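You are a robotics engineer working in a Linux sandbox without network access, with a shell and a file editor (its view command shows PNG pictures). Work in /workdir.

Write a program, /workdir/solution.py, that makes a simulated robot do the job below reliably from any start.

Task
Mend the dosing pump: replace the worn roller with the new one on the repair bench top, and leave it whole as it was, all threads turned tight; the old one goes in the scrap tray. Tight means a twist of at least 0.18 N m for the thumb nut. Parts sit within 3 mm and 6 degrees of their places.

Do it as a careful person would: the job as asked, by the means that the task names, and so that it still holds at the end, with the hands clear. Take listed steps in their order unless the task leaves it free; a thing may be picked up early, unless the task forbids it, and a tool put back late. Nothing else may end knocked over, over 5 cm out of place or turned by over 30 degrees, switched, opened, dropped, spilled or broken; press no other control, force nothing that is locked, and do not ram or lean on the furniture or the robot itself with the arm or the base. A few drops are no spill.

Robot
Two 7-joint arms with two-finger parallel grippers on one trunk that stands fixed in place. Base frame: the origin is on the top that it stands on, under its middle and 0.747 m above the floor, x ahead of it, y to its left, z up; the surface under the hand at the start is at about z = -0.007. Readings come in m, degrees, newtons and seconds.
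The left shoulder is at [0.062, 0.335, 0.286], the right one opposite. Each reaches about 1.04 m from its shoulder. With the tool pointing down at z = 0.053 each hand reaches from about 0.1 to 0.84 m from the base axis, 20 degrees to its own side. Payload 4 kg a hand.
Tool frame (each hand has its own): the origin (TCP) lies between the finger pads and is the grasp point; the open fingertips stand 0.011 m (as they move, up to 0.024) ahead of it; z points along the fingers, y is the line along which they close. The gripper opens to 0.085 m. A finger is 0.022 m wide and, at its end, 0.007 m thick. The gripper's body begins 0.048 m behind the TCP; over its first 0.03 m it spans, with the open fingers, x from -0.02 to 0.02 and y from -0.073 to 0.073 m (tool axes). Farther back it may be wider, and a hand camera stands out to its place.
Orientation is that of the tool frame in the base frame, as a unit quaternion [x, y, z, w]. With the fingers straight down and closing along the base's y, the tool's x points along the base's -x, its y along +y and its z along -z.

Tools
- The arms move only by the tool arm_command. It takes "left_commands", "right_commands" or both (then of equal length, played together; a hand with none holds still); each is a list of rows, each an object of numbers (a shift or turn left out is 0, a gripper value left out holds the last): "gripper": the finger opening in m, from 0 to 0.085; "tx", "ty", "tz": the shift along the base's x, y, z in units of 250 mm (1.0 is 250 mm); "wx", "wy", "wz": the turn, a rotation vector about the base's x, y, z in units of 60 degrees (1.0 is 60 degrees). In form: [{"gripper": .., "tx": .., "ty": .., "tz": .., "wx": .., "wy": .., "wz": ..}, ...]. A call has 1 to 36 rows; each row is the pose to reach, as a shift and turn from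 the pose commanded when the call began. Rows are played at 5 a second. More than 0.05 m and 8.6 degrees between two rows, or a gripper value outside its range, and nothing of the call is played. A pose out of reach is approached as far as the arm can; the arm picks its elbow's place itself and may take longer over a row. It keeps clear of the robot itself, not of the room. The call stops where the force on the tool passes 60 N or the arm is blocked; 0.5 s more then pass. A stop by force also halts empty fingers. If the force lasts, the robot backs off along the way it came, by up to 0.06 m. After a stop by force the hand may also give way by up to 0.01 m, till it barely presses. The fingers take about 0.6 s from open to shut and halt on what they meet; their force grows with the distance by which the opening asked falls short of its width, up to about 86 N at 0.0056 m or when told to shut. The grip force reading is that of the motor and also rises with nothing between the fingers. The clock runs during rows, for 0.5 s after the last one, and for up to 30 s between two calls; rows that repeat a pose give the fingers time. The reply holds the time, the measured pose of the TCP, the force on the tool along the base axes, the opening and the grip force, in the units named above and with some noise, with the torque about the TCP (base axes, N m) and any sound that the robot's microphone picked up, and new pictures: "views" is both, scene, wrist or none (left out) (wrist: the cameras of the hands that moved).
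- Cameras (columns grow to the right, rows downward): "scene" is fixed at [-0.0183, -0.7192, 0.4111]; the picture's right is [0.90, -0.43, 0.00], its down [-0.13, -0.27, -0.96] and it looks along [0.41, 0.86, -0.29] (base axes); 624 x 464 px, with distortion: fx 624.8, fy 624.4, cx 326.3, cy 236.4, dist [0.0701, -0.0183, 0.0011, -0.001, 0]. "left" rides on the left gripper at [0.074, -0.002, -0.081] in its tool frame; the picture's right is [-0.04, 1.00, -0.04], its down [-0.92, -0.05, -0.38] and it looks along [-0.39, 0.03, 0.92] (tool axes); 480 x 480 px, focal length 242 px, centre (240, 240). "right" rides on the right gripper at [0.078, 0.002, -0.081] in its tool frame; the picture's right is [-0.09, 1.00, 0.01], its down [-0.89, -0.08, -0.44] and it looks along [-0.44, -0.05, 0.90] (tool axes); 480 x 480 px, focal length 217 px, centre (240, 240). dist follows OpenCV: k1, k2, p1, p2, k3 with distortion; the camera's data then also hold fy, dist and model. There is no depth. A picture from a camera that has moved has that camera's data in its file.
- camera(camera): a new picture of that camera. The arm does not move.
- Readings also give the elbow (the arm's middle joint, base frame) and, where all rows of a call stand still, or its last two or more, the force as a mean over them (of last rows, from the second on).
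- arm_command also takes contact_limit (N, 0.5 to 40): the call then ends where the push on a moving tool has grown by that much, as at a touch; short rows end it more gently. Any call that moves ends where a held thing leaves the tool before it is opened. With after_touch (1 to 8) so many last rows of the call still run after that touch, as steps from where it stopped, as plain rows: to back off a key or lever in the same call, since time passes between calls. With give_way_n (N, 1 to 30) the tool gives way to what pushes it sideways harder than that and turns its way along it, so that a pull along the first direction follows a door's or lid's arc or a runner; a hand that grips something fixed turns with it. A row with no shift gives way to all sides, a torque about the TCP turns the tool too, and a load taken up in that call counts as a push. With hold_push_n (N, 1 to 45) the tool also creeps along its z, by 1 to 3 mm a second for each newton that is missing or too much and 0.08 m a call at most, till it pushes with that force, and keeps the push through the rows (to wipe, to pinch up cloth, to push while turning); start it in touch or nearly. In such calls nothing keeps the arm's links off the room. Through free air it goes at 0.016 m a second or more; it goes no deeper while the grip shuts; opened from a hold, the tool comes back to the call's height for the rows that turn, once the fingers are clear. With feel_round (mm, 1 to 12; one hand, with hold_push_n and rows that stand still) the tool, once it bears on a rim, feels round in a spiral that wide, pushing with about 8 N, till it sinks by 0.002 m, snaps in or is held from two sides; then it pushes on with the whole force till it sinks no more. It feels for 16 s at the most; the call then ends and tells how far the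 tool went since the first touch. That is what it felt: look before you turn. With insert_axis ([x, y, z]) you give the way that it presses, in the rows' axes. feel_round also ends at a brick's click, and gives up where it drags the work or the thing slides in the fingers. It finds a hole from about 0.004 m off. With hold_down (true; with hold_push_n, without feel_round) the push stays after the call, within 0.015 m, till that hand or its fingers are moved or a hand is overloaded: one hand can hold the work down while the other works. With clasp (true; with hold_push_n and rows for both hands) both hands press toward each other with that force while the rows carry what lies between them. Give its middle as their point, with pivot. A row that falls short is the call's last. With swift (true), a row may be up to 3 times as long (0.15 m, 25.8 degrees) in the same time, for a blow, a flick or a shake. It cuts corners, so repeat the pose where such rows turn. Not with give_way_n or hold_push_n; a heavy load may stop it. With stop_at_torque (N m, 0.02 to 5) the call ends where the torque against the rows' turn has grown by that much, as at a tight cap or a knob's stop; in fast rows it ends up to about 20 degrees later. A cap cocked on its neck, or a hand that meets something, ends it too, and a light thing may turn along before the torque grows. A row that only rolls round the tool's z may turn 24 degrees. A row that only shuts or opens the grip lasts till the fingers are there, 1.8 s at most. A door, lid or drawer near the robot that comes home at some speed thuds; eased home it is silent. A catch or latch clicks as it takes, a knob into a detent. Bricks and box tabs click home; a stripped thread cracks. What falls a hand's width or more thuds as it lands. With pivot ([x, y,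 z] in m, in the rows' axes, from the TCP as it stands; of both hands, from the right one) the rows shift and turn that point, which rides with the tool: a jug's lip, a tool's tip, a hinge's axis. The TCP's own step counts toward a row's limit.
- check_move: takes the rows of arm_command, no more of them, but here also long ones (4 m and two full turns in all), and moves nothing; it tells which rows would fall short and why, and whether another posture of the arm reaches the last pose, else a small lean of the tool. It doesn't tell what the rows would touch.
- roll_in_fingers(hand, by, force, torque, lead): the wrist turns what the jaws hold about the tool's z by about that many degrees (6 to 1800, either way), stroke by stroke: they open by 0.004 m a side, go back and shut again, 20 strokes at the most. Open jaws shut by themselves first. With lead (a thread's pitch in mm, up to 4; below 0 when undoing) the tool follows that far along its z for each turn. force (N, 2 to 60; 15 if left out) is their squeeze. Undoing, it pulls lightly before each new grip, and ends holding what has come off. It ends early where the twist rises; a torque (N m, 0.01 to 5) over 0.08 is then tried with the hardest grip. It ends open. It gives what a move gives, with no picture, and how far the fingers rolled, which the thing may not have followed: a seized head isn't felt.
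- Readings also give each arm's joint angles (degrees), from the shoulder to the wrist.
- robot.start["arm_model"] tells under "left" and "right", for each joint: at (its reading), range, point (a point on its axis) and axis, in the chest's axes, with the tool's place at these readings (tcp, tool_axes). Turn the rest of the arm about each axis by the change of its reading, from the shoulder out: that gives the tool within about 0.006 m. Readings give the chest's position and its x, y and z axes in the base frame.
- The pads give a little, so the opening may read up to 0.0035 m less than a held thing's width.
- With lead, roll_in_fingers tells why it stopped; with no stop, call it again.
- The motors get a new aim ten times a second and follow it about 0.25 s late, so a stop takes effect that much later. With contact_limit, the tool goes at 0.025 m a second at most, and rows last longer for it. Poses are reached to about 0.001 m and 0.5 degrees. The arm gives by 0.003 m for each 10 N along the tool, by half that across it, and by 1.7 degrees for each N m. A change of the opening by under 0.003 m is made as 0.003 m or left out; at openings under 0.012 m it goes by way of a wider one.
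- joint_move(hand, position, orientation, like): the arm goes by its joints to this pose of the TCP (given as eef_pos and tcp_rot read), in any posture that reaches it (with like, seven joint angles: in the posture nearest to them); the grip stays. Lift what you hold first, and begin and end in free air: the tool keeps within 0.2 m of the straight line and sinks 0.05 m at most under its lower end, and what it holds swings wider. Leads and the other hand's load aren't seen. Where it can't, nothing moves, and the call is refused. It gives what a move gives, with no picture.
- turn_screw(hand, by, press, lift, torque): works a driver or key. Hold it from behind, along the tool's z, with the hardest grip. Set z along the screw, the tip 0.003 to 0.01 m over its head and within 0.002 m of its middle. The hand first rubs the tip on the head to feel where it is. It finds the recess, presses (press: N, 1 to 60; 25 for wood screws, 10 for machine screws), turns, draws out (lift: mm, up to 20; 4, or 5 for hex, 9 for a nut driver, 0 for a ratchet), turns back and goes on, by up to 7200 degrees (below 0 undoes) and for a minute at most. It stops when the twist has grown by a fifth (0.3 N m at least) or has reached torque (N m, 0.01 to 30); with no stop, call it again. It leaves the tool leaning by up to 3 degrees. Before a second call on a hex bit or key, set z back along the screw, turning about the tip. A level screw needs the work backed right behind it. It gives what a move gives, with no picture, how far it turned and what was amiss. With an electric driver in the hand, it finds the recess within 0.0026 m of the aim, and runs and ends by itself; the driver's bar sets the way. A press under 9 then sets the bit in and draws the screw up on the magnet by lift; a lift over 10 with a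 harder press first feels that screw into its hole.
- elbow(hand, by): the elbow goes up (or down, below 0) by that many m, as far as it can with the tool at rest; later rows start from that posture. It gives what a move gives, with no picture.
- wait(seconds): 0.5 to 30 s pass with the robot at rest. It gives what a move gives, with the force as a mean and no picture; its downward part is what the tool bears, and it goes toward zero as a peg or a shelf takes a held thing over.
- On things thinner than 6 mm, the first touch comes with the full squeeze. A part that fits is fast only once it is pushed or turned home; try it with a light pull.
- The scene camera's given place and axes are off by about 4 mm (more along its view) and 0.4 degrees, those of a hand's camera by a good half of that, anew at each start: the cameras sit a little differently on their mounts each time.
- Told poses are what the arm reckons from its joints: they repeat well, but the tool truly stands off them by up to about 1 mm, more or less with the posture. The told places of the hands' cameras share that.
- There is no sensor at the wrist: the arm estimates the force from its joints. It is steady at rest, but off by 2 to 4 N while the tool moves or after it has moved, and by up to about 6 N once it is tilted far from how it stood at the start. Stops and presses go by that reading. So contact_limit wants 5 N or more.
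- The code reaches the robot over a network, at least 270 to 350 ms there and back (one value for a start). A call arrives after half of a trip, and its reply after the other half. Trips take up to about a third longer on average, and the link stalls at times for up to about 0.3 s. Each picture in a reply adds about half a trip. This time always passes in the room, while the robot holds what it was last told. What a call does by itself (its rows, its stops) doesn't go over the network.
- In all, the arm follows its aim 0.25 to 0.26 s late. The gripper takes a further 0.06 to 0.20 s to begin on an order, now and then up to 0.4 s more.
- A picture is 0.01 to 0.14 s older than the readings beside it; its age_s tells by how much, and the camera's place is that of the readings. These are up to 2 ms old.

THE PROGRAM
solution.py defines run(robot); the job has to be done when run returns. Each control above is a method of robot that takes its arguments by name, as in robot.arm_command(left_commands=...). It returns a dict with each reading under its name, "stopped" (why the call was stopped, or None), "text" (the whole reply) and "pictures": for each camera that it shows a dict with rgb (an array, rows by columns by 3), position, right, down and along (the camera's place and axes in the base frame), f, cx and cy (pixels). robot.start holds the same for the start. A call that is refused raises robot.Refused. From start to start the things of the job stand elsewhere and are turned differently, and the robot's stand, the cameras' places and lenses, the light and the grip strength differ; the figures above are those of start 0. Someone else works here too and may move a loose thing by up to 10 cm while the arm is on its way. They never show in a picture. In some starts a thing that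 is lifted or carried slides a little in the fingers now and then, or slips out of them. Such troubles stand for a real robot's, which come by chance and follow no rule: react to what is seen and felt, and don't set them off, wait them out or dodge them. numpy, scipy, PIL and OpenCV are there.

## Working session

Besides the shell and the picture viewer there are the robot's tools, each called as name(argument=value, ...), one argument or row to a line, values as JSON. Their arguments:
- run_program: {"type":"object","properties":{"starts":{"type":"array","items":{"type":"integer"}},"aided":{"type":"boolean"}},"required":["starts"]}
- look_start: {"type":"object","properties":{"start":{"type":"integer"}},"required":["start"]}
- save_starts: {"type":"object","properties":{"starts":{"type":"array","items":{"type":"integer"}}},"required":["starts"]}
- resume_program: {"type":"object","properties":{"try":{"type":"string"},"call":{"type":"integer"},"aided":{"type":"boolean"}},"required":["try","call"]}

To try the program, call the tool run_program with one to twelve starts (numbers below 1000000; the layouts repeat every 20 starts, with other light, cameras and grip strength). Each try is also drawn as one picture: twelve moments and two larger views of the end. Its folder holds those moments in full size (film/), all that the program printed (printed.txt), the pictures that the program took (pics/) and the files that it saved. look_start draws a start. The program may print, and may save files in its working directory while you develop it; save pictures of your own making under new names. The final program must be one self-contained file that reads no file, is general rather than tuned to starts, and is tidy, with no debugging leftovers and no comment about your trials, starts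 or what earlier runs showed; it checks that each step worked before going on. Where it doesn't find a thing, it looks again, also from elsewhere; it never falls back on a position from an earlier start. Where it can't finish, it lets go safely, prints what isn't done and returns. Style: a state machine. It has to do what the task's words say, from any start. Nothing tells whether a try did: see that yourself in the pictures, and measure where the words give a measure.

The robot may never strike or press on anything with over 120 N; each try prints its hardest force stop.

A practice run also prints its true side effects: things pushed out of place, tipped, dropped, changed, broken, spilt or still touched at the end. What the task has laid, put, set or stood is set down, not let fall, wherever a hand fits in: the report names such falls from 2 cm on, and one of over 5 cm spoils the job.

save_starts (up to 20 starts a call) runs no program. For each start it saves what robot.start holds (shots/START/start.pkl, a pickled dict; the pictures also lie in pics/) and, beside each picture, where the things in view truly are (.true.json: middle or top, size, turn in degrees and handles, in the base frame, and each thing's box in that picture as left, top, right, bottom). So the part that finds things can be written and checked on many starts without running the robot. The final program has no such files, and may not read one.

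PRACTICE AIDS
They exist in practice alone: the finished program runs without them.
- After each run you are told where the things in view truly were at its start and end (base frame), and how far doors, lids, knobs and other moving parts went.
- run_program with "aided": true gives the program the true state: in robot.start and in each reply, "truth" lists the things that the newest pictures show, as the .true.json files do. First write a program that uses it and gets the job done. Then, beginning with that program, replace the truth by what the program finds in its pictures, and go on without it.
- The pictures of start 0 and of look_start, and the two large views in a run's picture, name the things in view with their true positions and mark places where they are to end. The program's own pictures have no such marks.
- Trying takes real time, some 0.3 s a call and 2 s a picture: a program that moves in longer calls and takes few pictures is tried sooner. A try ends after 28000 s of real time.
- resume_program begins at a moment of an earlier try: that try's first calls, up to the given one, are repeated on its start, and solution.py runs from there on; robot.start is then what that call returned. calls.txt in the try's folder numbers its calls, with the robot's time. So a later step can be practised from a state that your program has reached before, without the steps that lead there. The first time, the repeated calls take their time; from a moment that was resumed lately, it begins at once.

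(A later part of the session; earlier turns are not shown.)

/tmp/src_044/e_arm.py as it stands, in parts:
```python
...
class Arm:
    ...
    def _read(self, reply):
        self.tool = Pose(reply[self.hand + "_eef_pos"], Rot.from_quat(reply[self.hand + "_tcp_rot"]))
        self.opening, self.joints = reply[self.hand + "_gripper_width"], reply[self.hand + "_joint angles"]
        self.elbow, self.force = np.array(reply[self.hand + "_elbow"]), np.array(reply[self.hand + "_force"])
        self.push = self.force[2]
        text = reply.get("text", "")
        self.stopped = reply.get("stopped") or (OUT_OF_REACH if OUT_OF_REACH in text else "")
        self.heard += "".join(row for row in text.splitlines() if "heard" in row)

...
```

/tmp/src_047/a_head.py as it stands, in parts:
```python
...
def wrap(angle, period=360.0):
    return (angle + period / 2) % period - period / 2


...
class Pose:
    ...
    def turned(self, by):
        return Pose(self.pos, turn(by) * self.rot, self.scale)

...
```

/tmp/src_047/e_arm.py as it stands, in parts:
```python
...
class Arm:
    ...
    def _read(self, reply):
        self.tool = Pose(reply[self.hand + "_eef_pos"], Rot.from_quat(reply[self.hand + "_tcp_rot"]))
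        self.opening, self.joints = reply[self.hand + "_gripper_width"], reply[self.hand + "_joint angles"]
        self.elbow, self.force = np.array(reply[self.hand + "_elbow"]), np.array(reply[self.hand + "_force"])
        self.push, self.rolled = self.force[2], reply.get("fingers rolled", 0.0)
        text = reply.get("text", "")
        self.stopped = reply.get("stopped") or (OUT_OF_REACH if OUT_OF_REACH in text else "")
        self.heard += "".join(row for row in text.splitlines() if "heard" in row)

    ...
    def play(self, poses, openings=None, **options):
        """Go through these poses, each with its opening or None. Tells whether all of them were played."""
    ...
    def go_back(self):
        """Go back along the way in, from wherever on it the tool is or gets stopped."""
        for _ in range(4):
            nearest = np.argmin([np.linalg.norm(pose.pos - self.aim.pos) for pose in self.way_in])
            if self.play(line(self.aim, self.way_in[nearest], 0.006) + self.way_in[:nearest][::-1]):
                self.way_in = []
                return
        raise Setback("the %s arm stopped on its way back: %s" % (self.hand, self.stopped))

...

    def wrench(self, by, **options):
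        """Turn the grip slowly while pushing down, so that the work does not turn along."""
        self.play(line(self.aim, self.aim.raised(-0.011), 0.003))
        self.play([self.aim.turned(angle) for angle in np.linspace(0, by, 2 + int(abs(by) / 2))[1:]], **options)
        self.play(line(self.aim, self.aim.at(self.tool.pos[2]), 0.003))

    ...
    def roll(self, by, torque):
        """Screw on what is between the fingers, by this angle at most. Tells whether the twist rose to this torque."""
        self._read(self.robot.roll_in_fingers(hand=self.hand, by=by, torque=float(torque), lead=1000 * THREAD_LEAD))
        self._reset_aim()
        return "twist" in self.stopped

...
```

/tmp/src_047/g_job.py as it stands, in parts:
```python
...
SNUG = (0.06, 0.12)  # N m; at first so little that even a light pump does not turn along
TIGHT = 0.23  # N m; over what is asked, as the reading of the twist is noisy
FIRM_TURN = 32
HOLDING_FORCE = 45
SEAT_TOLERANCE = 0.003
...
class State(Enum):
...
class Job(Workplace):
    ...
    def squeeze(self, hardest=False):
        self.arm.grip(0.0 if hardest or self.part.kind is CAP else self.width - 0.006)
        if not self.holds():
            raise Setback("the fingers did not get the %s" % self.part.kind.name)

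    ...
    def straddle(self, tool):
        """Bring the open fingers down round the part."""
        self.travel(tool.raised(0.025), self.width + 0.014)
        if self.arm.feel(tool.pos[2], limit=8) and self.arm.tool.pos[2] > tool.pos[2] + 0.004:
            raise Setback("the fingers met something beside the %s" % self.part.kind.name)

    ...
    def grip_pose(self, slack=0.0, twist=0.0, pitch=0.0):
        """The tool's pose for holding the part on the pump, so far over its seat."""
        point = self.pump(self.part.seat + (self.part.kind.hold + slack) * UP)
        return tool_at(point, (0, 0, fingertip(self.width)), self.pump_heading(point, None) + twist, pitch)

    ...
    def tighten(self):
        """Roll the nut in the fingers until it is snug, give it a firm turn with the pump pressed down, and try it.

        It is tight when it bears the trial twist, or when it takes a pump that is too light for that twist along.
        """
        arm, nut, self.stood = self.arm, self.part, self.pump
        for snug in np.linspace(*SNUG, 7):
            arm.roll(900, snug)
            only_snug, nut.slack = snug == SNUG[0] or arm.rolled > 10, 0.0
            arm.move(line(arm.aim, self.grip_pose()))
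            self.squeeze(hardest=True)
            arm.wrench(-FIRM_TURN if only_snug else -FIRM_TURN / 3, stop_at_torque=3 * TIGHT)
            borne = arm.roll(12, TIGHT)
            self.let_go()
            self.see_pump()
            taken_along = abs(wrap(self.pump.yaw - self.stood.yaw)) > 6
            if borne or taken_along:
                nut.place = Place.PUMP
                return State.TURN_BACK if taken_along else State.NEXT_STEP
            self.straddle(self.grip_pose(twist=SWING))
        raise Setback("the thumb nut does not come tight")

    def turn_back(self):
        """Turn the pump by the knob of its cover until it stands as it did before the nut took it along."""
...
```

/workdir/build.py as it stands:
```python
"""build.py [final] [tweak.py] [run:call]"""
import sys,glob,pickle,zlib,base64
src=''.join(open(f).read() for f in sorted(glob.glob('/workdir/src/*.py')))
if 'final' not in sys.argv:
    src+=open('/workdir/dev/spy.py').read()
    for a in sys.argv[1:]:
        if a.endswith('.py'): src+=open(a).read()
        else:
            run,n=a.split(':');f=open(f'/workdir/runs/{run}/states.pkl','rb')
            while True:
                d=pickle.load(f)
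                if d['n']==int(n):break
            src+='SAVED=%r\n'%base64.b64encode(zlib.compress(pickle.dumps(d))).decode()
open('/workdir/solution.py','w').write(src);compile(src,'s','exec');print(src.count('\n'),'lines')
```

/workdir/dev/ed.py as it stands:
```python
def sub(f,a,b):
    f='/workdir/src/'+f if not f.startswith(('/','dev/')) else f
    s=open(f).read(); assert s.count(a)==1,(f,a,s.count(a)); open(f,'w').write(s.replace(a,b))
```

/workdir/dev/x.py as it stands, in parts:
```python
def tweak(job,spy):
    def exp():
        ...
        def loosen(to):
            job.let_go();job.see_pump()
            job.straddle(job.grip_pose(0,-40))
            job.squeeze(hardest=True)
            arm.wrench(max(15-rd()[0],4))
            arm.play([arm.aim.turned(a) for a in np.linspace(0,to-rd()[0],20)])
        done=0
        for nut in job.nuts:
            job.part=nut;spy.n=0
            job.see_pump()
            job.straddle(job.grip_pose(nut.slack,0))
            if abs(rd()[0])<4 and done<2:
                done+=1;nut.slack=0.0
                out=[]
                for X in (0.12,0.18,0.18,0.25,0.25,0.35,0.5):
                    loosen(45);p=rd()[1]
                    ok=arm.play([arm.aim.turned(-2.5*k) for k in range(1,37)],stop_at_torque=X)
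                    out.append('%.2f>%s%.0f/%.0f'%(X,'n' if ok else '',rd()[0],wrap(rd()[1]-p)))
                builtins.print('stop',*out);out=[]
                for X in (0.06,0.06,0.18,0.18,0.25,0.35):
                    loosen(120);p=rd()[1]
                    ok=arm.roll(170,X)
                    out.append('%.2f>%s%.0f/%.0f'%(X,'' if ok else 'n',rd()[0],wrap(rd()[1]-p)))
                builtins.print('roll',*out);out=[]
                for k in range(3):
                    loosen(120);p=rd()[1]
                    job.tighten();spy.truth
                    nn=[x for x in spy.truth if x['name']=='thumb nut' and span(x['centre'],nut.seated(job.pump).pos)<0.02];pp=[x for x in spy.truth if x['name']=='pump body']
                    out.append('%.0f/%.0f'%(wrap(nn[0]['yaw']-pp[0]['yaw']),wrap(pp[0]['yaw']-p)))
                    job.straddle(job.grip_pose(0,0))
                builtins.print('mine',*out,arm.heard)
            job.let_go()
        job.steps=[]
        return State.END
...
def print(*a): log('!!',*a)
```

run_program(
  starts=[146,147,149,155],
  aided=true,
)

```text
start 146: the program ran to its end; ended at 793 s after 279 calls; force stops 0; side effects: none; picture: runs/052_start146/film.png
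truly, at the start (base frame, m): roller middle [0.387, 0.017, 0.01], turned -33.0 degrees; roller middle [0.513, -0.005, 0.081], turned -172.0 degrees; roller middle [0.56, 0.002, 0.081], turned -172.0 degrees; rotor plate middle [0.534, 0.019, 0.103], turned -172.0 degrees; pump cover middle [0.536, 0.0, 0.105], turned -172.0 degrees; shaft cap middle [0.535, 0.013, 0.12], turned -172.0 degrees; thumb nut middle [0.544, -0.055, 0.103], turned -172.0 degrees; thumb nut middle [0.589, 0.055, 0.104], turned 157.0 degrees; thumb nut middle [0.471, 0.038, 0.104], turned 42.0 degrees; worn roller middle [0.531, 0.04, 0.081], turned -172.0 degrees; head scrap top [0.795, 0.021, 0.0], turned 154.0 degrees; leaflet middle [0.406, -0.245, 0.123], turned -170.0 degrees; pump body middle [0.534, 0.014, 0.059], turned -172.0 degrees
truly, at the end (base frame, m): roller middle [0.387, 0.017, 0.01], turned -33.0 degrees; roller middle [0.506, -0.004, 0.081], turned -178.0 degrees; roller middle [0.554, -0.003, 0.081], turned -178.0 degrees; rotor plate middle [0.53, 0.017, 0.103], turned -178.0 degrees; pump cover middle [0.53, -0.003, 0.105], turned -178.0 degrees; shaft cap middle [0.53, 0.01, 0.12], turned -179.0 degrees; thumb nut middle [0.531, -0.058, 0.103], turned 144.0 degrees; thumb nut middle [0.588, 0.046, 0.104], turned 150.0 degrees; thumb nut middle [0.47, 0.043, 0.104], turned 35.0 degrees; worn roller middle [0.529, 0.038, 0.081], turned -178.0 degrees; head scrap top [0.795, 0.021, 0.0], turned 154.0 degrees; pump body middle [0.53, 0.012, 0.059], turned -179.0 degrees; scrap tray middle [0.795, 0.021, 0.011], turned 154.0 degrees; leaflet middle [0.406, -0.245, 0.123], turned -170.0 degrees; brass piston middle [0.272, -0.848, 0.018], turned -2.0 degrees
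stop 0.12>42/0 0.18>38/0 0.18>41/0 0.25>-11/-1 0.25>2/0 0.35>-17/0 0.50>-28/-1
roll 0.06>-2/0 0.06>-2/0 0.18>-22/0 0.18>-21/-1 0.25>-25/0 0.35>-24/0
mine -34/-1 -34/-1 -37/-2

start 147: the program ran to its end; ended at 1453 s after 507 calls; force stops 0; side effects: none; picture: runs/052_start147/film.png
truly, at the start (base frame, m): roller middle [0.352, 0.06, 0.008], turned -128.0 degrees; roller middle [0.485, -0.025, 0.071], turned -170.0 degrees; roller middle [0.527, -0.018, 0.071], turned -170.0 degrees; rotor plate middle [0.503, -0.003, 0.091], turned -170.0 degrees; pump cover middle [0.506, -0.02, 0.093], turned -170.0 degrees; shaft cap middle [0.504, -0.009, 0.107], turned -170.0 degrees; thumb nut middle [0.514, -0.069, 0.092], turned -170.0 degrees; thumb nut middle [0.551, 0.03, 0.092], turned -170.0 degrees; thumb nut middle [0.447, 0.012, 0.093], turned -27.0 degrees; worn roller middle [0.5, 0.015, 0.071], turned -170.0 degrees; head scrap top [0.695, 0.062, 0.0], turned -169.0 degrees; leaflet middle [0.395, -0.279, 0.122], turned -170.0 degrees; pump body middle [0.504, -0.008, 0.052], turned -170.0 degrees; scrap tray middle [0.695, 0.062, 0.01], turned -169.0 degrees
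truly, at the end (base frame, m): roller middle [0.352, 0.06, 0.008], turned -128.0 degrees; roller middle [0.482, -0.025, 0.071], turned -171.0 degrees; roller middle [0.524, -0.018, 0.071], turned -171.0 degrees; rotor plate middle [0.5, -0.003, 0.091], turned -171.0 degrees; pump cover middle [0.503, -0.021, 0.093], turned -171.0 degrees; shaft cap middle [0.501, -0.009, 0.107], turned -171.0 degrees; thumb nut middle [0.511, -0.07, 0.092], turned 165.0 degrees; thumb nut middle [0.548, 0.029, 0.092], turned 170.0 degrees; thumb nut middle [0.444, 0.012, 0.093], turned -28.0 degrees; worn roller middle [0.497, 0.015, 0.071], turned -171.0 degrees; head scrap top [0.695, 0.062, 0.0], turned -169.0 degrees; pump body middle [0.501, -0.008, 0.052], turned -171.0 degrees; scrap tray middle [0.695, 0.062, 0.01], turned -169.0 degrees; leaflet middle [0.395, -0.279, 0.122], turned -170.0 degrees; brass piston middle [0.247, -0.83, 0.02], turned -3.0 degrees
stop 0.12>-7/0 0.18>-6/0 0.18>-5/0 0.25>4/0 0.25>1/0 0.35>-20/0 0.50>-24/0
roll 0.06>7/0 0.06>-2/0 0.18>-7/0 0.18>-20/0 0.25>-17/0 0.35>-22/0
mine -25/0 -26/0 -25/0 
stop 0.12>42/0 0.18>-4/0 0.18>-3/0 0.25>-14/0 0.25>-5/0 0.35>-23/0 0.50>-28/0
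roll 0.06>5/0 0.06>1/0 0.18>-22/0 0.18>-21/0 0.25>-13/0 0.35>-14/0
mine -16/0 -25/0 -19/0

start 149: the program ran to its end; ended at 1693 s after 573 calls; force stops 0; side effects: none; picture: runs/052_start149/film.png
truly, at the start (base frame, m): roller middle [0.465, -0.151, 0.007], turned 72.0 degrees; roller middle [0.531, 0.018, 0.073], turned 169.0 degrees; roller middle [0.575, 0.009, 0.073], turned 169.0 degrees; rotor plate middle [0.557, 0.033, 0.094], turned 169.0 degrees; pump cover middle [0.553, 0.015, 0.095], turned 169.0 degrees; shaft cap middle [0.555, 0.027, 0.11], turned 169.0 degrees; thumb nut middle [0.543, -0.036, 0.094], turned 169.0 degrees; thumb nut middle [0.616, 0.047, 0.095], turned 33.0 degrees; thumb nut middle [0.508, 0.068, 0.094], turned 169.0 degrees; worn roller middle [0.56, 0.052, 0.073], turned 169.0 degrees; head scrap top [0.749, -0.069, -0.002], turned 160.0 degrees; leaflet middle [0.532, -0.307, 0.132], turned -177.0 degrees; pump body middle [0.556, 0.028, 0.053], turned 169.0 degrees; scrap tray middle [0.749, -0.069, 0.009], turned 160.0 degrees
truly, at the end (base frame, m): roller middle [0.465, -0.151, 0.007], turned 72.0 degrees; roller middle [0.517, 0.021, 0.073], turned 161.0 degrees; roller middle [0.56, 0.007, 0.073], turned 161.0 degrees; rotor plate middle [0.545, 0.032, 0.094], turned 161.0 degrees; pump cover middle [0.539, 0.015, 0.095], turned 161.0 degrees; shaft cap middle [0.543, 0.026, 0.11], turned 161.0 degrees; thumb nut middle [0.522, -0.034, 0.094], turned 114.0 degrees; thumb nut middle [0.605, 0.038, 0.095], turned 25.0 degrees; thumb nut middle [0.501, 0.074, 0.094], turned 124.0 degrees; worn roller middle [0.551, 0.05, 0.073], turned 161.0 degrees; head scrap top [0.749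, -0.069, -0.002], turned 160.0 degrees; pump body middle [0.543, 0.028, 0.053], turned 161.0 degrees; scrap tray middle [0.749, -0.069, 0.009], turned 160.0 degrees; leaflet middle [0.532, -0.307, 0.132], turned -177.0 degrees; brass piston middle [0.274, -0.839, 0.016], turned -3.0 degrees
stop 0.12>1/0 0.18>2/0 0.18>5/0 0.25>-16/0 0.25>37/0 0.35>-17/-1 0.50>-18/0
roll 0.06>6/0 0.06>5/0 0.18>-24/-2 0.18>-19/-1 0.25>-22/0 0.35>-24/0
mine -61/-3 -39/0 -48/-2 
stop 0.12>39/0 0.18>37/0 0.18>-16/0 0.25>-16/0 0.25>-5/0 0.35>-21/1 0.50>-27/0
roll 0.06>7/0 0.06>-5/0 0.18>-18/0 0.18>-8/0 0.25>-15/0 0.35>-20/0
mine -42/1 -45/0 -37/0

start 155: the program ran to its end; ended at 1524 s after 520 calls; force stops 0; side effects: none; picture: runs/052_start155/film.png
truly, at the start (base frame, m): roller middle [0.583, 0.043, 0.01], turned -61.0 degrees; roller middle [0.519, -0.083, 0.077], turned -3.0 degrees; roller middle [0.474, -0.081, 0.077], turned -3.0 degrees; rotor plate middle [0.495, -0.102, 0.098], turned -3.0 degrees; pump cover middle [0.496, -0.083, 0.1], turned -3.0 degrees; shaft cap middle [0.496, -0.095, 0.114], turned -3.0 degrees; thumb nut middle [0.499, -0.03, 0.099], turned -3.0 degrees; thumb nut middle [0.438, -0.125, 0.099], turned -3.0 degrees; thumb nut middle [0.55, -0.13, 0.099], turned -3.0 degrees; worn roller middle [0.494, -0.121, 0.077], turned -3.0 degrees; head scrap top [0.219, -0.043, 0.0], turned 27.0 degrees; leaflet middle [0.472, 0.219, 0.123], turned -1.0 degrees; pump body middle [0.496, -0.097, 0.056], turned -3.0 degrees; scrap tray middle [0.219, -0.043, 0.011], turned 27.0 degrees
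truly, at the end (base frame, m): roller middle [0.583, 0.043, 0.01], turned -61.0 degrees; roller middle [0.542, -0.092, 0.077], turned -14.0 degrees; roller middle [0.498, -0.081, 0.077], turned -14.0 degrees; rotor plate middle [0.516, -0.105, 0.098], turned -14.0 degrees; pump cover middle [0.52, -0.087, 0.1], turned -14.0 degrees; shaft cap middle [0.517, -0.099, 0.114], turned -14.0 degrees; thumb nut middle [0.533, -0.036, 0.099], turned -53.0 degrees; thumb nut middle [0.454, -0.116, 0.099], turned -14.0 degrees; thumb nut middle [0.563, -0.144, 0.099], turned -47.0 degrees; worn roller middle [0.51, -0.124, 0.077], turned -14.0 degrees; head scrap top [0.219, -0.043, 0.0], turned 27.0 degrees; pump body middle [0.517, -0.1, 0.056], turned -14.0 degrees; scrap tray middle [0.219, -0.043, 0.011], turned 27.0 degrees; leaflet middle [0.472, 0.219, 0.123], turned -1.0 degrees
stop 0.12>-5/0 0.18>-3/0 0.18>-27/0 0.25>-19/-1 0.25>-16/0 0.35>-21/0 0.50>-18/0
roll 0.06>3/0 0.06>-5/1 0.18>-22/0 0.18>-23/0 0.25>-18/0 0.35>-23/0
mine -28/0 -43/0 -40/0 
stop 0.12>-3/-1 0.18>-7/0 0.18>-9/0 0.25>-12/-1 0.25>-6/0 0.35>-17/0 0.50>-37/-1
roll 0.06>0/0 0.06>-6/0 0.18>-24/-1 0.18>-16/-1 0.25>-33/-1 0.35>-37/-1
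mine -31/-1 -30/-1 -33/-1
```

```bash
cd /workdir && cat > /tmp/e2.py <<'EOF'
import sys; sys.path.insert(0,'/workdir/dev')
from ed import sub
sub('g_job.py','''            only_snug, nut.slack = snug == SNUG[0] or arm.rolled > 10, 0.0
''','''            nut.slack = 0.0
''')
sub('g_job.py','''            arm.wrench(-FIRM_TURN if only_snug else -FIRM_TURN / 3, stop_at_torque=3 * TIGHT)
            borne = arm.roll(12, TIGHT)
''','''            arm.wrench(-FIRM_TURN, stop_at_torque=3 * TIGHT)
            borne = arm.turn_slowly(-TRIAL_TURN, stop_at_torque=2 * TIGHT) or arm.roll(TRIAL_TURN, TIGHT)
''')
sub('g_job.py','''FIRM_TURN = 32
''','''FIRM_TURN, TRIAL_TURN = 32, 12
''')
sub('e_arm.py','''        self.push, self.rolled = self.force[2], reply.get("fingers rolled", 0.0)
''','''        self.push = self.force[2]
''')
sub('e_arm.py','''    def wrench(self, by, **options):
''','''    def turn_slowly(self, by, **options):
        """Turn the grip about the upright. Tells whether it was stopped."""
        angles = np.linspace(0, by, 2 + int(abs(by) / 1.5))[1:]
        return not self.play([self.aim.turned(angle) for angle in angles], **options)

    def wrench(self, by, **options):
''')
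sub('e_arm.py','''        self.play([self.aim.turned(angle) for angle in np.linspace(0, by, 2 + int(abs(by) / 2))[1:]], **options)
''','''        self.turn_slowly(by, **options)
''')
EOF
python3 /tmp/e2.py && python3 - <<'EOF'
s=open('/workdir/dev/x.py').read()
s=s.replace("(0.12,0.18,0.18,0.25,0.25,0.35,0.5)","(0.35,0.35)").replace("(0.06,0.06,0.18,0.18,0.25,0.35)","(0.18,0.18)").replace("range(3):\n                    loosen(120)","range(4):\n                    loosen(120)")
s=s.replace("job.tighten();spy.truth","st=job.tighten()")
s=s.replace("                    job.straddle(job.grip_pose(0,0))","                    if st is State.TURN_BACK: job.turn_back();job.part=nut;out.append('TB%.0f'%wrap(job.pump.yaw-job.stood.yaw))\n                    job.straddle(job.grip_pose(0,0))")
s=s.replace("builtins.print('mine',*out,arm.heard)","job.squeeze(hardest=True);builtins.print('mine',*out,arm.heard,'g',spy.wait(seconds=0.5)[arm.hand+'_gripper_force'])")
open('/workdir/dev/x.py','w').write(s)
EOF
python3 build.py dev/x.py; for r in $(ls runs | grep -E "^04[057]_"); do echo -n "$r:$(grep -m1 'wrench<unscrew' runs/$r/log.txt | grep -oE ' g[0-9]+') "; done
```

```text
1820 lines
040_start100: g49 040_start102: g90 040_start103: g52 040_start104: g94 040_start105: g32 040_start106: g47 040_start108: g55 040_start111: g66 040_start114: g44 040_start116: g61 040_start118: g51 040_start119: g59 045_start121: g41 045_start127: g44 045_start129: g44 045_start130: g82 045_start132: g83 045_start133: g65 045_start135: g65 045_start137: g73 045_start140: g52 045_start143: g90 045_start145: g34 045_start76: g91 047_start146: g57 047_start147: g42 047_start148: g40 047_start149: g76 047_start150: g76 047_start151: g88 047_start152: g42 047_start153: g64 047_start154: g91 047_start155: g81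 047_start156: g63 047_start157: g42 
```

run_program(
  starts=[147,145,105,149,100,156],
  aided=true,
)

```text
start 147: the program ran to its end; ended at 1118 s after 365 calls; force stops 0; side effects: none; picture: runs/053_start147/film.png
truly, at the start (base frame, m): roller middle [0.352, 0.06, 0.008], turned -128.0 degrees; roller middle [0.485, -0.025, 0.071], turned -170.0 degrees; roller middle [0.527, -0.018, 0.071], turned -170.0 degrees; rotor plate middle [0.503, -0.003, 0.091], turned -170.0 degrees; pump cover middle [0.506, -0.02, 0.093], turned -170.0 degrees; shaft cap middle [0.504, -0.009, 0.107], turned -170.0 degrees; thumb nut middle [0.514, -0.069, 0.092], turned -170.0 degrees; thumb nut middle [0.551, 0.03, 0.092], turned -170.0 degrees; thumb nut middle [0.447, 0.012, 0.093], turned -27.0 degrees; worn roller middle [0.5, 0.015, 0.071], turned -170.0 degrees; head scrap top [0.695, 0.062, 0.0], turned -169.0 degrees; leaflet middle [0.395, -0.279, 0.122], turned -170.0 degrees; pump body middle [0.504, -0.008, 0.052], turned -170.0 degrees; scrap tray middle [0.695, 0.062, 0.01], turned -169.0 degrees
truly, at the end (base frame, m): roller middle [0.352, 0.06, 0.008], turned -128.0 degrees; roller middle [0.484, -0.025, 0.071], turned -170.0 degrees; roller middle [0.526, -0.018, 0.071], turned -170.0 degrees; rotor plate middle [0.502, -0.003, 0.091], turned -170.0 degrees; pump cover middle [0.505, -0.021, 0.093], turned -170.0 degrees; shaft cap middle [0.503, -0.009, 0.107], turned -170.0 degrees; thumb nut middle [0.513, -0.07, 0.092], turned 166.0 degrees; thumb nut middle [0.55, 0.03, 0.092], turned 163.0 degrees; thumb nut middle [0.445, 0.011, 0.093], turned -27.0 degrees; worn roller middle [0.499, 0.015, 0.071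], turned -170.0 degrees; head scrap top [0.695, 0.062, 0.0], turned -169.0 degrees; pump body middle [0.503, -0.008, 0.052], turned -170.0 degrees; scrap tray middle [0.695, 0.062, 0.01], turned -169.0 degrees; leaflet middle [0.395, -0.279, 0.122], turned -170.0 degrees; brass piston middle [0.247, -0.83, 0.02], turned -3.0 degrees
stop 0.35>-18/0 0.35>-16/0
roll 0.18>-22/0 0.18>-12/0
mine -20/0 -25/0 -25/0 -24/-1  g 41.9
stop 0.35>-23/0 0.35>-26/0
roll 0.18>-18/0 0.18>-8/0
mine -26/-1 -28/0 -27/0 -27/0  g 41.5

start 145: the program ran to its end; ended at 563 s after 199 calls; force stops 0; side effects: none; picture: runs/053_start145/film.png
truly, at the start (base frame, m): roller middle [0.467, -0.093, 0.012], turned 169.0 degrees; roller middle [0.517, 0.037, 0.082], turned -167.0 degrees; roller middle [0.563, 0.048, 0.082], turned -167.0 degrees; rotor plate middle [0.536, 0.063, 0.105], turned -167.0 degrees; pump cover middle [0.54, 0.043, 0.106], turned -167.0 degrees; shaft cap middle [0.537, 0.056, 0.122], turned -167.0 degrees; thumb nut middle [0.552, -0.01, 0.106], turned -110.0 degrees; thumb nut middle [0.587, 0.102, 0.107], turned 72.0 degrees; thumb nut middle [0.472, 0.076, 0.105], turned -167.0 degrees; worn roller middle [0.531, 0.083, 0.082], turned -167.0 degrees; head scrap top [0.733, 0.086, 0.002], turned -164.0 degrees; leaflet middle [0.471, -0.252, 0.141], turned 177.0 degrees; pump body middle [0.537, 0.057, 0.061], turned -167.0 degrees
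truly, at the end (base frame, m): roller middle [0.467, -0.093, 0.012], turned 169.0 degrees; roller middle [0.517, 0.037, 0.082], turned -167.0 degrees; roller middle [0.564, 0.048, 0.082], turned -167.0 degrees; rotor plate middle [0.536, 0.062, 0.105], turned -167.0 degrees; pump cover middle [0.54, 0.043, 0.106], turned -167.0 degrees; shaft cap middle [0.537, 0.056, 0.122], turned -167.0 degrees; thumb nut middle [0.552, -0.01, 0.106], turned -110.0 degrees; thumb nut middle [0.587, 0.102, 0.107], turned 72.0 degrees; thumb nut middle [0.473, 0.076, 0.105], turned 155.0 degrees; worn roller middle [0.531, 0.083, 0.082], turned -167.0 degrees; head scrap top [0.733, 0.086, 0.002], turned -164.0 degrees; pump body middle [0.537, 0.057, 0.061], turned -167.0 degrees; scrap tray middle [0.733, 0.086, 0.013], turned -164.0 degrees; leaflet middle [0.471, -0.252, 0.141], turned 177.0 degrees
stop 0.35>-19/0 0.35>-13/0
roll 0.18>-10/0 0.18>-11/0
mine -33/0 -27/0 -30/0 -38/0  g 33.3

start 105: the program ran to its end; ended at 573 s after 199 calls; force stops 0; side effects: none; picture: runs/053_start105/film.png
truly, at the start (base frame, m): roller middle [0.467, -0.093, 0.012], turned 169.0 degrees; roller middle [0.517, 0.037, 0.082], turned -167.0 degrees; roller middle [0.563, 0.048, 0.082], turned -167.0 degrees; rotor plate middle [0.536, 0.063, 0.105], turned -167.0 degrees; pump cover middle [0.54, 0.043, 0.106], turned -167.0 degrees; shaft cap middle [0.537, 0.056, 0.122], turned -167.0 degrees; thumb nut middle [0.552, -0.01, 0.106], turned -110.0 degrees; thumb nut middle [0.587, 0.102, 0.107], turned 72.0 degrees; thumb nut middle [0.472, 0.076, 0.105], turned -167.0 degrees; worn roller middle [0.531, 0.083, 0.082], turned -167.0 degrees; head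 scrap top [0.733, 0.086, 0.002], turned -164.0 degrees; leaflet middle [0.471, -0.252, 0.141], turned 177.0 degrees; pump body middle [0.537, 0.057, 0.061], turned -167.0 degrees; scrap tray middle [0.733, 0.086, 0.013], turned -164.0 degrees
truly, at the end (base frame, m): roller middle [0.467, -0.093, 0.012], turned 169.0 degrees; roller middle [0.517, 0.037, 0.082], turned -167.0 degrees; roller middle [0.564, 0.048, 0.082], turned -167.0 degrees; rotor plate middle [0.536, 0.063, 0.105], turned -167.0 degrees; pump cover middle [0.54, 0.044, 0.106], turned -167.0 degrees; shaft cap middle [0.537, 0.056, 0.122], turned -167.0 degrees; thumb nut middle [0.552, -0.01, 0.106], turned -110.0 degrees; thumb nut middle [0.587, 0.102, 0.107], turned 72.0 degrees; thumb nut middle [0.473, 0.076, 0.105], turned 164.0 degrees; worn roller middle [0.531, 0.083, 0.082], turned -167.0 degrees; head scrap top [0.733, 0.086, 0.002], turned -164.0 degrees; pump body middle [0.537, 0.057, 0.061], turned -167.0 degrees; scrap tray middle [0.733, 0.086, 0.013], turned -164.0 degrees; leaflet middle [0.471, -0.252, 0.141], turned 177.0 degrees
stop 0.35>-19/0 0.35>-17/0
roll 0.18>-17/0 0.18>-16/0
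mine -37/0 -36/0 -27/0 -29/0  g 31.6

start 149: the program ran to its end; ended at 1020 s after 350 calls; force stops 0; side effects: none; picture: runs/053_start149/film.png
truly, at the start (base frame, m): roller middle [0.465, -0.151, 0.007], turned 72.0 degrees; roller middle [0.531, 0.018, 0.073], turned 169.0 degrees; roller middle [0.575, 0.009, 0.073], turned 169.0 degrees; rotor plate middle [0.557, 0.033, 0.094], turned 169.0 degrees; pump cover middle [0.553, 0.015, 0.095], turned 169.0 degrees; shaft cap middle [0.555, 0.027, 0.11], turned 169.0 degrees; thumb nut middle [0.543, -0.036, 0.094], turned 169.0 degrees; thumb nut middle [0.616, 0.047, 0.095], turned 33.0 degrees; thumb nut middle [0.508, 0.068, 0.094], turned 169.0 degrees; worn roller middle [0.56, 0.052, 0.073], turned 169.0 degrees; head scrap top [0.749, -0.069, -0.002], turned 160.0 degrees; leaflet middle [0.532, -0.307, 0.132], turned -177.0 degrees; pump body middle [0.556, 0.028, 0.053], turned 169.0 degrees; scrap tray middle [0.749, -0.069, 0.009], turned 160.0 degrees
truly, at the end (base frame, m): roller middle [0.465, -0.151, 0.007], turned 72.0 degrees; roller middle [0.526, 0.018, 0.073], turned 167.0 degrees; roller middle [0.57, 0.009, 0.073], turned 167.0 degrees; rotor plate middle [0.552, 0.032, 0.094], turned 167.0 degrees; pump cover middle [0.548, 0.014, 0.095], turned 168.0 degrees; shaft cap middle [0.551, 0.026, 0.11], turned 167.0 degrees; thumb nut middle [0.537, -0.036, 0.094], turned 137.0 degrees; thumb nut middle [0.612, 0.045, 0.095], turned 31.0 degrees; thumb nut middle [0.504, 0.069, 0.094], turned 145.0 degrees; worn roller middle [0.557, 0.051, 0.073], turned 167.0 degrees; head scrap top [0.749, -0.069, -0.002], turned 160.0 degrees; pump body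 middle [0.551, 0.028, 0.053], turned 167.0 degrees; scrap tray middle [0.749, -0.069, 0.009], turned 160.0 degrees; leaflet middle [0.532, -0.307, 0.132], turned -177.0 degrees; brass piston middle [0.274, -0.839, 0.016], turned -3.0 degrees
stop 0.35>-17/0 0.35>-2/0
roll 0.18>-7/0 0.18>-6/0
mine -43/-1 -41/0 -31/0 -31/0  g 76.8
stop 0.35>-17/0 0.35>-3/0
roll 0.18>-23/0 0.18>-11/0
mine -24/0 -37/0 -44/0 -22/0  g 76.4

start 100: the program ran to its end; ended at 1524 s after 562 calls; force stops 0; side effects: head base was pushed out of place; picture: runs/053_start100/film.png
truly, at the start (base frame, m): roller middle [0.412, -0.19, 0.006], turned -104.0 degrees; roller middle [0.304, -0.146, 0.071], turned -84.0 degrees; roller middle [0.299, -0.102, 0.071], turned -84.0 degrees; rotor plate middle [0.282, -0.126, 0.092], turned -84.0 degrees; pump cover middle [0.3, -0.124, 0.093], turned -84.0 degrees; shaft cap middle [0.289, -0.126, 0.108], turned -84.0 degrees; thumb nut middle [0.351, -0.119, 0.092], turned -84.0 degrees; thumb nut middle [0.251, -0.075, 0.094], turned -58.0 degrees; thumb nut middle [0.263, -0.183, 0.092], turned -84.0 degrees; worn roller middle [0.263, -0.128, 0.071], turned -84.0 degrees; head scrap top [0.358, 0.172, -0.003], turned -97.0 degrees; leaflet middle [0.602, -0.06, 0.124], turned -88.0 degrees; scrap tray middle [0.358, 0.172, 0.008], turned -97.0 degrees; pump body middle [0.287, -0.126, 0.052], turned -84.0 degrees; leaflet middle [0.855, -0.103, 0.124], turned 85.0 degrees
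truly, at the end (base frame, m): roller middle [0.403, -0.244, 0.006], turned -98.0 degrees; roller middle [0.406, -0.023, 0.071], turned 5.0 degrees; roller middle [0.362, -0.026, 0.071], turned 5.0 degrees; rotor plate middle [0.386, -0.043, 0.092], turned 4.0 degrees; pump cover middle [0.384, -0.025, 0.093], turned 4.0 degrees; shaft cap middle [0.385, -0.037, 0.108], turned 4.0 degrees; thumb nut middle [0.38, 0.026, 0.092], turned -16.0 degrees; thumb nut middle [0.332, -0.072, 0.094], turned 30.0 degrees; thumb nut middle [0.441, -0.064, 0.092], turned -21.0 degrees; worn roller middle [0.387, -0.062, 0.071], turned 4.0 degrees; head scrap top [0.358, 0.172, -0.003], turned -97.0 degrees; pump body middle [0.385, -0.038, 0.052], turned 4.0 degrees; scrap tray middle [0.358, 0.172, 0.008], turned -97.0 degrees; leaflet middle [0.618, -0.061, 0.124], turned -89.0 degrees
stop 0.35>n-14/-31 0.35>n-11/-33
roll 0.18>n-14/-75 0.18>n-17/-46
mine -21/-25 TB-1 -21/-24 TB-0 -27/-26 TB-0 -21/-25 TB-0  g 48.7
stop 0.35>n-15/-29 0.35>n-17/-27
roll 0.18>-5/-12 0.18>-11/-19
mine -28/-33 TB1 -26/-26 TB0 -26/-28 TB-0 -26/-27 TB-0  g 48.7

start 156: the program ran to its end; ended at 1053 s after 364 calls; force stops 0; side effects: none; picture: runs/053_start156/film.png
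truly, at the start (base frame, m): roller middle [0.577, 0.109, 0.003], turned 142.0 degrees; roller middle [0.436, -0.085, 0.066], turned 6.0 degrees; roller middle [0.393, -0.089, 0.066], turned 6.0 degrees; rotor plate middle [0.416, -0.106, 0.086], turned 6.0 degrees; pump cover middle [0.414, -0.088, 0.088], turned 6.0 degrees; shaft cap middle [0.416, -0.099, 0.102], turned 6.0 degrees; thumb nut middle [0.409, -0.039, 0.088], turned -141.0 degrees; thumb nut middle [0.366, -0.136, 0.087], turned 6.0 degrees; thumb nut middle [0.472, -0.124, 0.087], turned 6.0 degrees; worn roller middle [0.418, -0.124, 0.066], turned 6.0 degrees; head scrap top [0.203, -0.098, -0.005], turned -24.0 degrees; leaflet middle [0.306, 0.13, 0.118], turned -1.0 degrees; pump body middle [0.416, -0.101, 0.047], turned 6.0 degrees; scrap tray middle [0.203, -0.098, 0.005], turned -24.0 degrees
truly, at the end (base frame, m): roller middle [0.577, 0.109, 0.003], turned 142.0 degrees; roller middle [0.436, -0.086, 0.066], turned -6.0 degrees; roller middle [0.393, -0.082, 0.066], turned -6.0 degrees; rotor plate middle [0.412, -0.103, 0.086], turned -6.0 degrees; pump cover middle [0.414, -0.085, 0.088], turned -6.0 degrees; shaft cap middle [0.413, -0.096, 0.102], turned -6.0 degrees; thumb nut middle [0.419, -0.035, 0.088], turned -153.0 degrees; thumb nut middle [0.357, -0.121, 0.087], turned -32.0 degrees; thumb nut middle [0.462, -0.132, 0.087], turned -31.0 degrees; worn roller middle [0.411, -0.121, 0.066], turned -6.0 degrees; head scrap top [0.203, -0.098, -0.005], turned -24.0 degrees; pump body middle [0.413, -0.098, 0.047], turned -6.0 degrees; scrap tray middle [0.203, -0.098, 0.005], turned -24.0 degrees; leaflet middle [0.306, 0.13, 0.118], turned -1.0 degrees; leaflet middle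 [0.421, 0.533, 0.118], turned -172.0 degrees
stop 0.35>-17/0 0.35>-27/-1
roll 0.18>-10/0 0.18>-16/0
mine -25/0 -32/-3 -34/-20 TB-1 -26/-1  g 63.5
stop 0.35>-4/0 0.35>-28/-1
roll 0.18>-18/0 0.18>-21/0
mine -30/-3 -27/0 -26/-1 -26/0  g 63.8
```

```bash
cd /workdir && cat > /tmp/e3.py <<'EOF'
import sys; sys.path.insert(0,'/workdir/dev')
from ed import sub
sub('g_job.py','''        It is tight when it bears the trial twist, or when it takes a pump that is too light for that twist along.
''','''        It is tried with twice the twist that counts as tight and, as weak fingers slip at that, with that twist itself.
        It is tight when it bears a trial, or when it takes a pump that is too light for the trials along.
''')
EOF
python3 /tmp/e3.py; python3 build.py final; awk 'length>120' solution.py; python3 -m pyflakes solution.py 2>&1 | head; python3 - <<'EOF'
import re,ast
s=open('/workdir/solution.py').read();t=ast.parse(s)
names=set()
for n in ast.walk(t):
    if isinstance(n,(ast.FunctionDef,ast.ClassDef)): names.add(n.name)
    elif isinstance(n,ast.Name) and isinstance(n.ctx,ast.Store): names.add(n.id)
    elif isinstance(n,ast.Attribute) and isinstance(n.ctx,ast.Store): names.add(n.attr)
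    elif isinstance(n,ast.alias): names.add(n.asname or n.name)
    elif isinstance(n,ast.arg): names.add(n.arg)
print([n for n in names if len(re.findall(r'\b%s\b'%n,s,re.I))<2])
EOF
grep -n -i -E "truth|open\(|start [0-9]|debug|trial run|earlier" solution.py; grep -n -B1 -A3 -Pzo '\n\n\n\n' solution.py | wc -c; rm -rf /tmp/src_054; cp -r src /tmp/src_054
```

```text
1698 lines
python3.13: No module named pyflakes
['__mul__', '__call__']
7
```

```bash
cd /workdir && python3 - <<'EOF'
import glob
fs=sorted(glob.glob('/workdir/src/*.py'))
for f in fs:
    s=open(f).read().strip('\n')
    open(f,'w').write(s+('\n' if f==fs[-1] else '\n\n\n'))
EOF
python3 build.py final; grep -Pzo '\n\n\n\n' solution.py | wc -c; md5sum solution.py; cp solution.py /tmp/solution_final1.py; sed -n '/def tighten/,/def turn_back/p' solution.py
```

```text
1696 lines
0
368c84ad3f067a368d2c896fb7ae53b3  solution.py
    def tighten(self):
        """Roll the nut in the fingers until it is snug, give it a firm turn with the pump pressed down, and try it.

        It is tried with twice the twist that counts as tight and, as weak fingers slip at that, with that twist itself.
        It is tight when it bears a trial, or when it takes a pump that is too light for the trials along.
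        """
        arm, nut, self.stood = self.arm, self.part, self.pump
        for snug in np.linspace(*SNUG, 7):
            arm.roll(900, snug)
            nut.slack = 0.0
            arm.move(line(arm.aim, self.grip_pose()))
            self.squeeze(hardest=True)
            arm.wrench(-FIRM_TURN, stop_at_torque=3 * TIGHT)
            borne = arm.turn_slowly(-TRIAL_TURN, stop_at_torque=2 * TIGHT) or arm.roll(TRIAL_TURN, TIGHT)
            self.let_go()
            self.see_pump()
            taken_along = abs(wrap(self.pump.yaw - self.stood.yaw)) > 6
            if borne or taken_along:
                nut.place = Place.PUMP
                return State.TURN_BACK if taken_along else State.NEXT_STEP
            self.straddle(self.grip_pose(twist=SWING))
        raise Setback("the thumb nut does not come tight")

    def turn_back(self):
```

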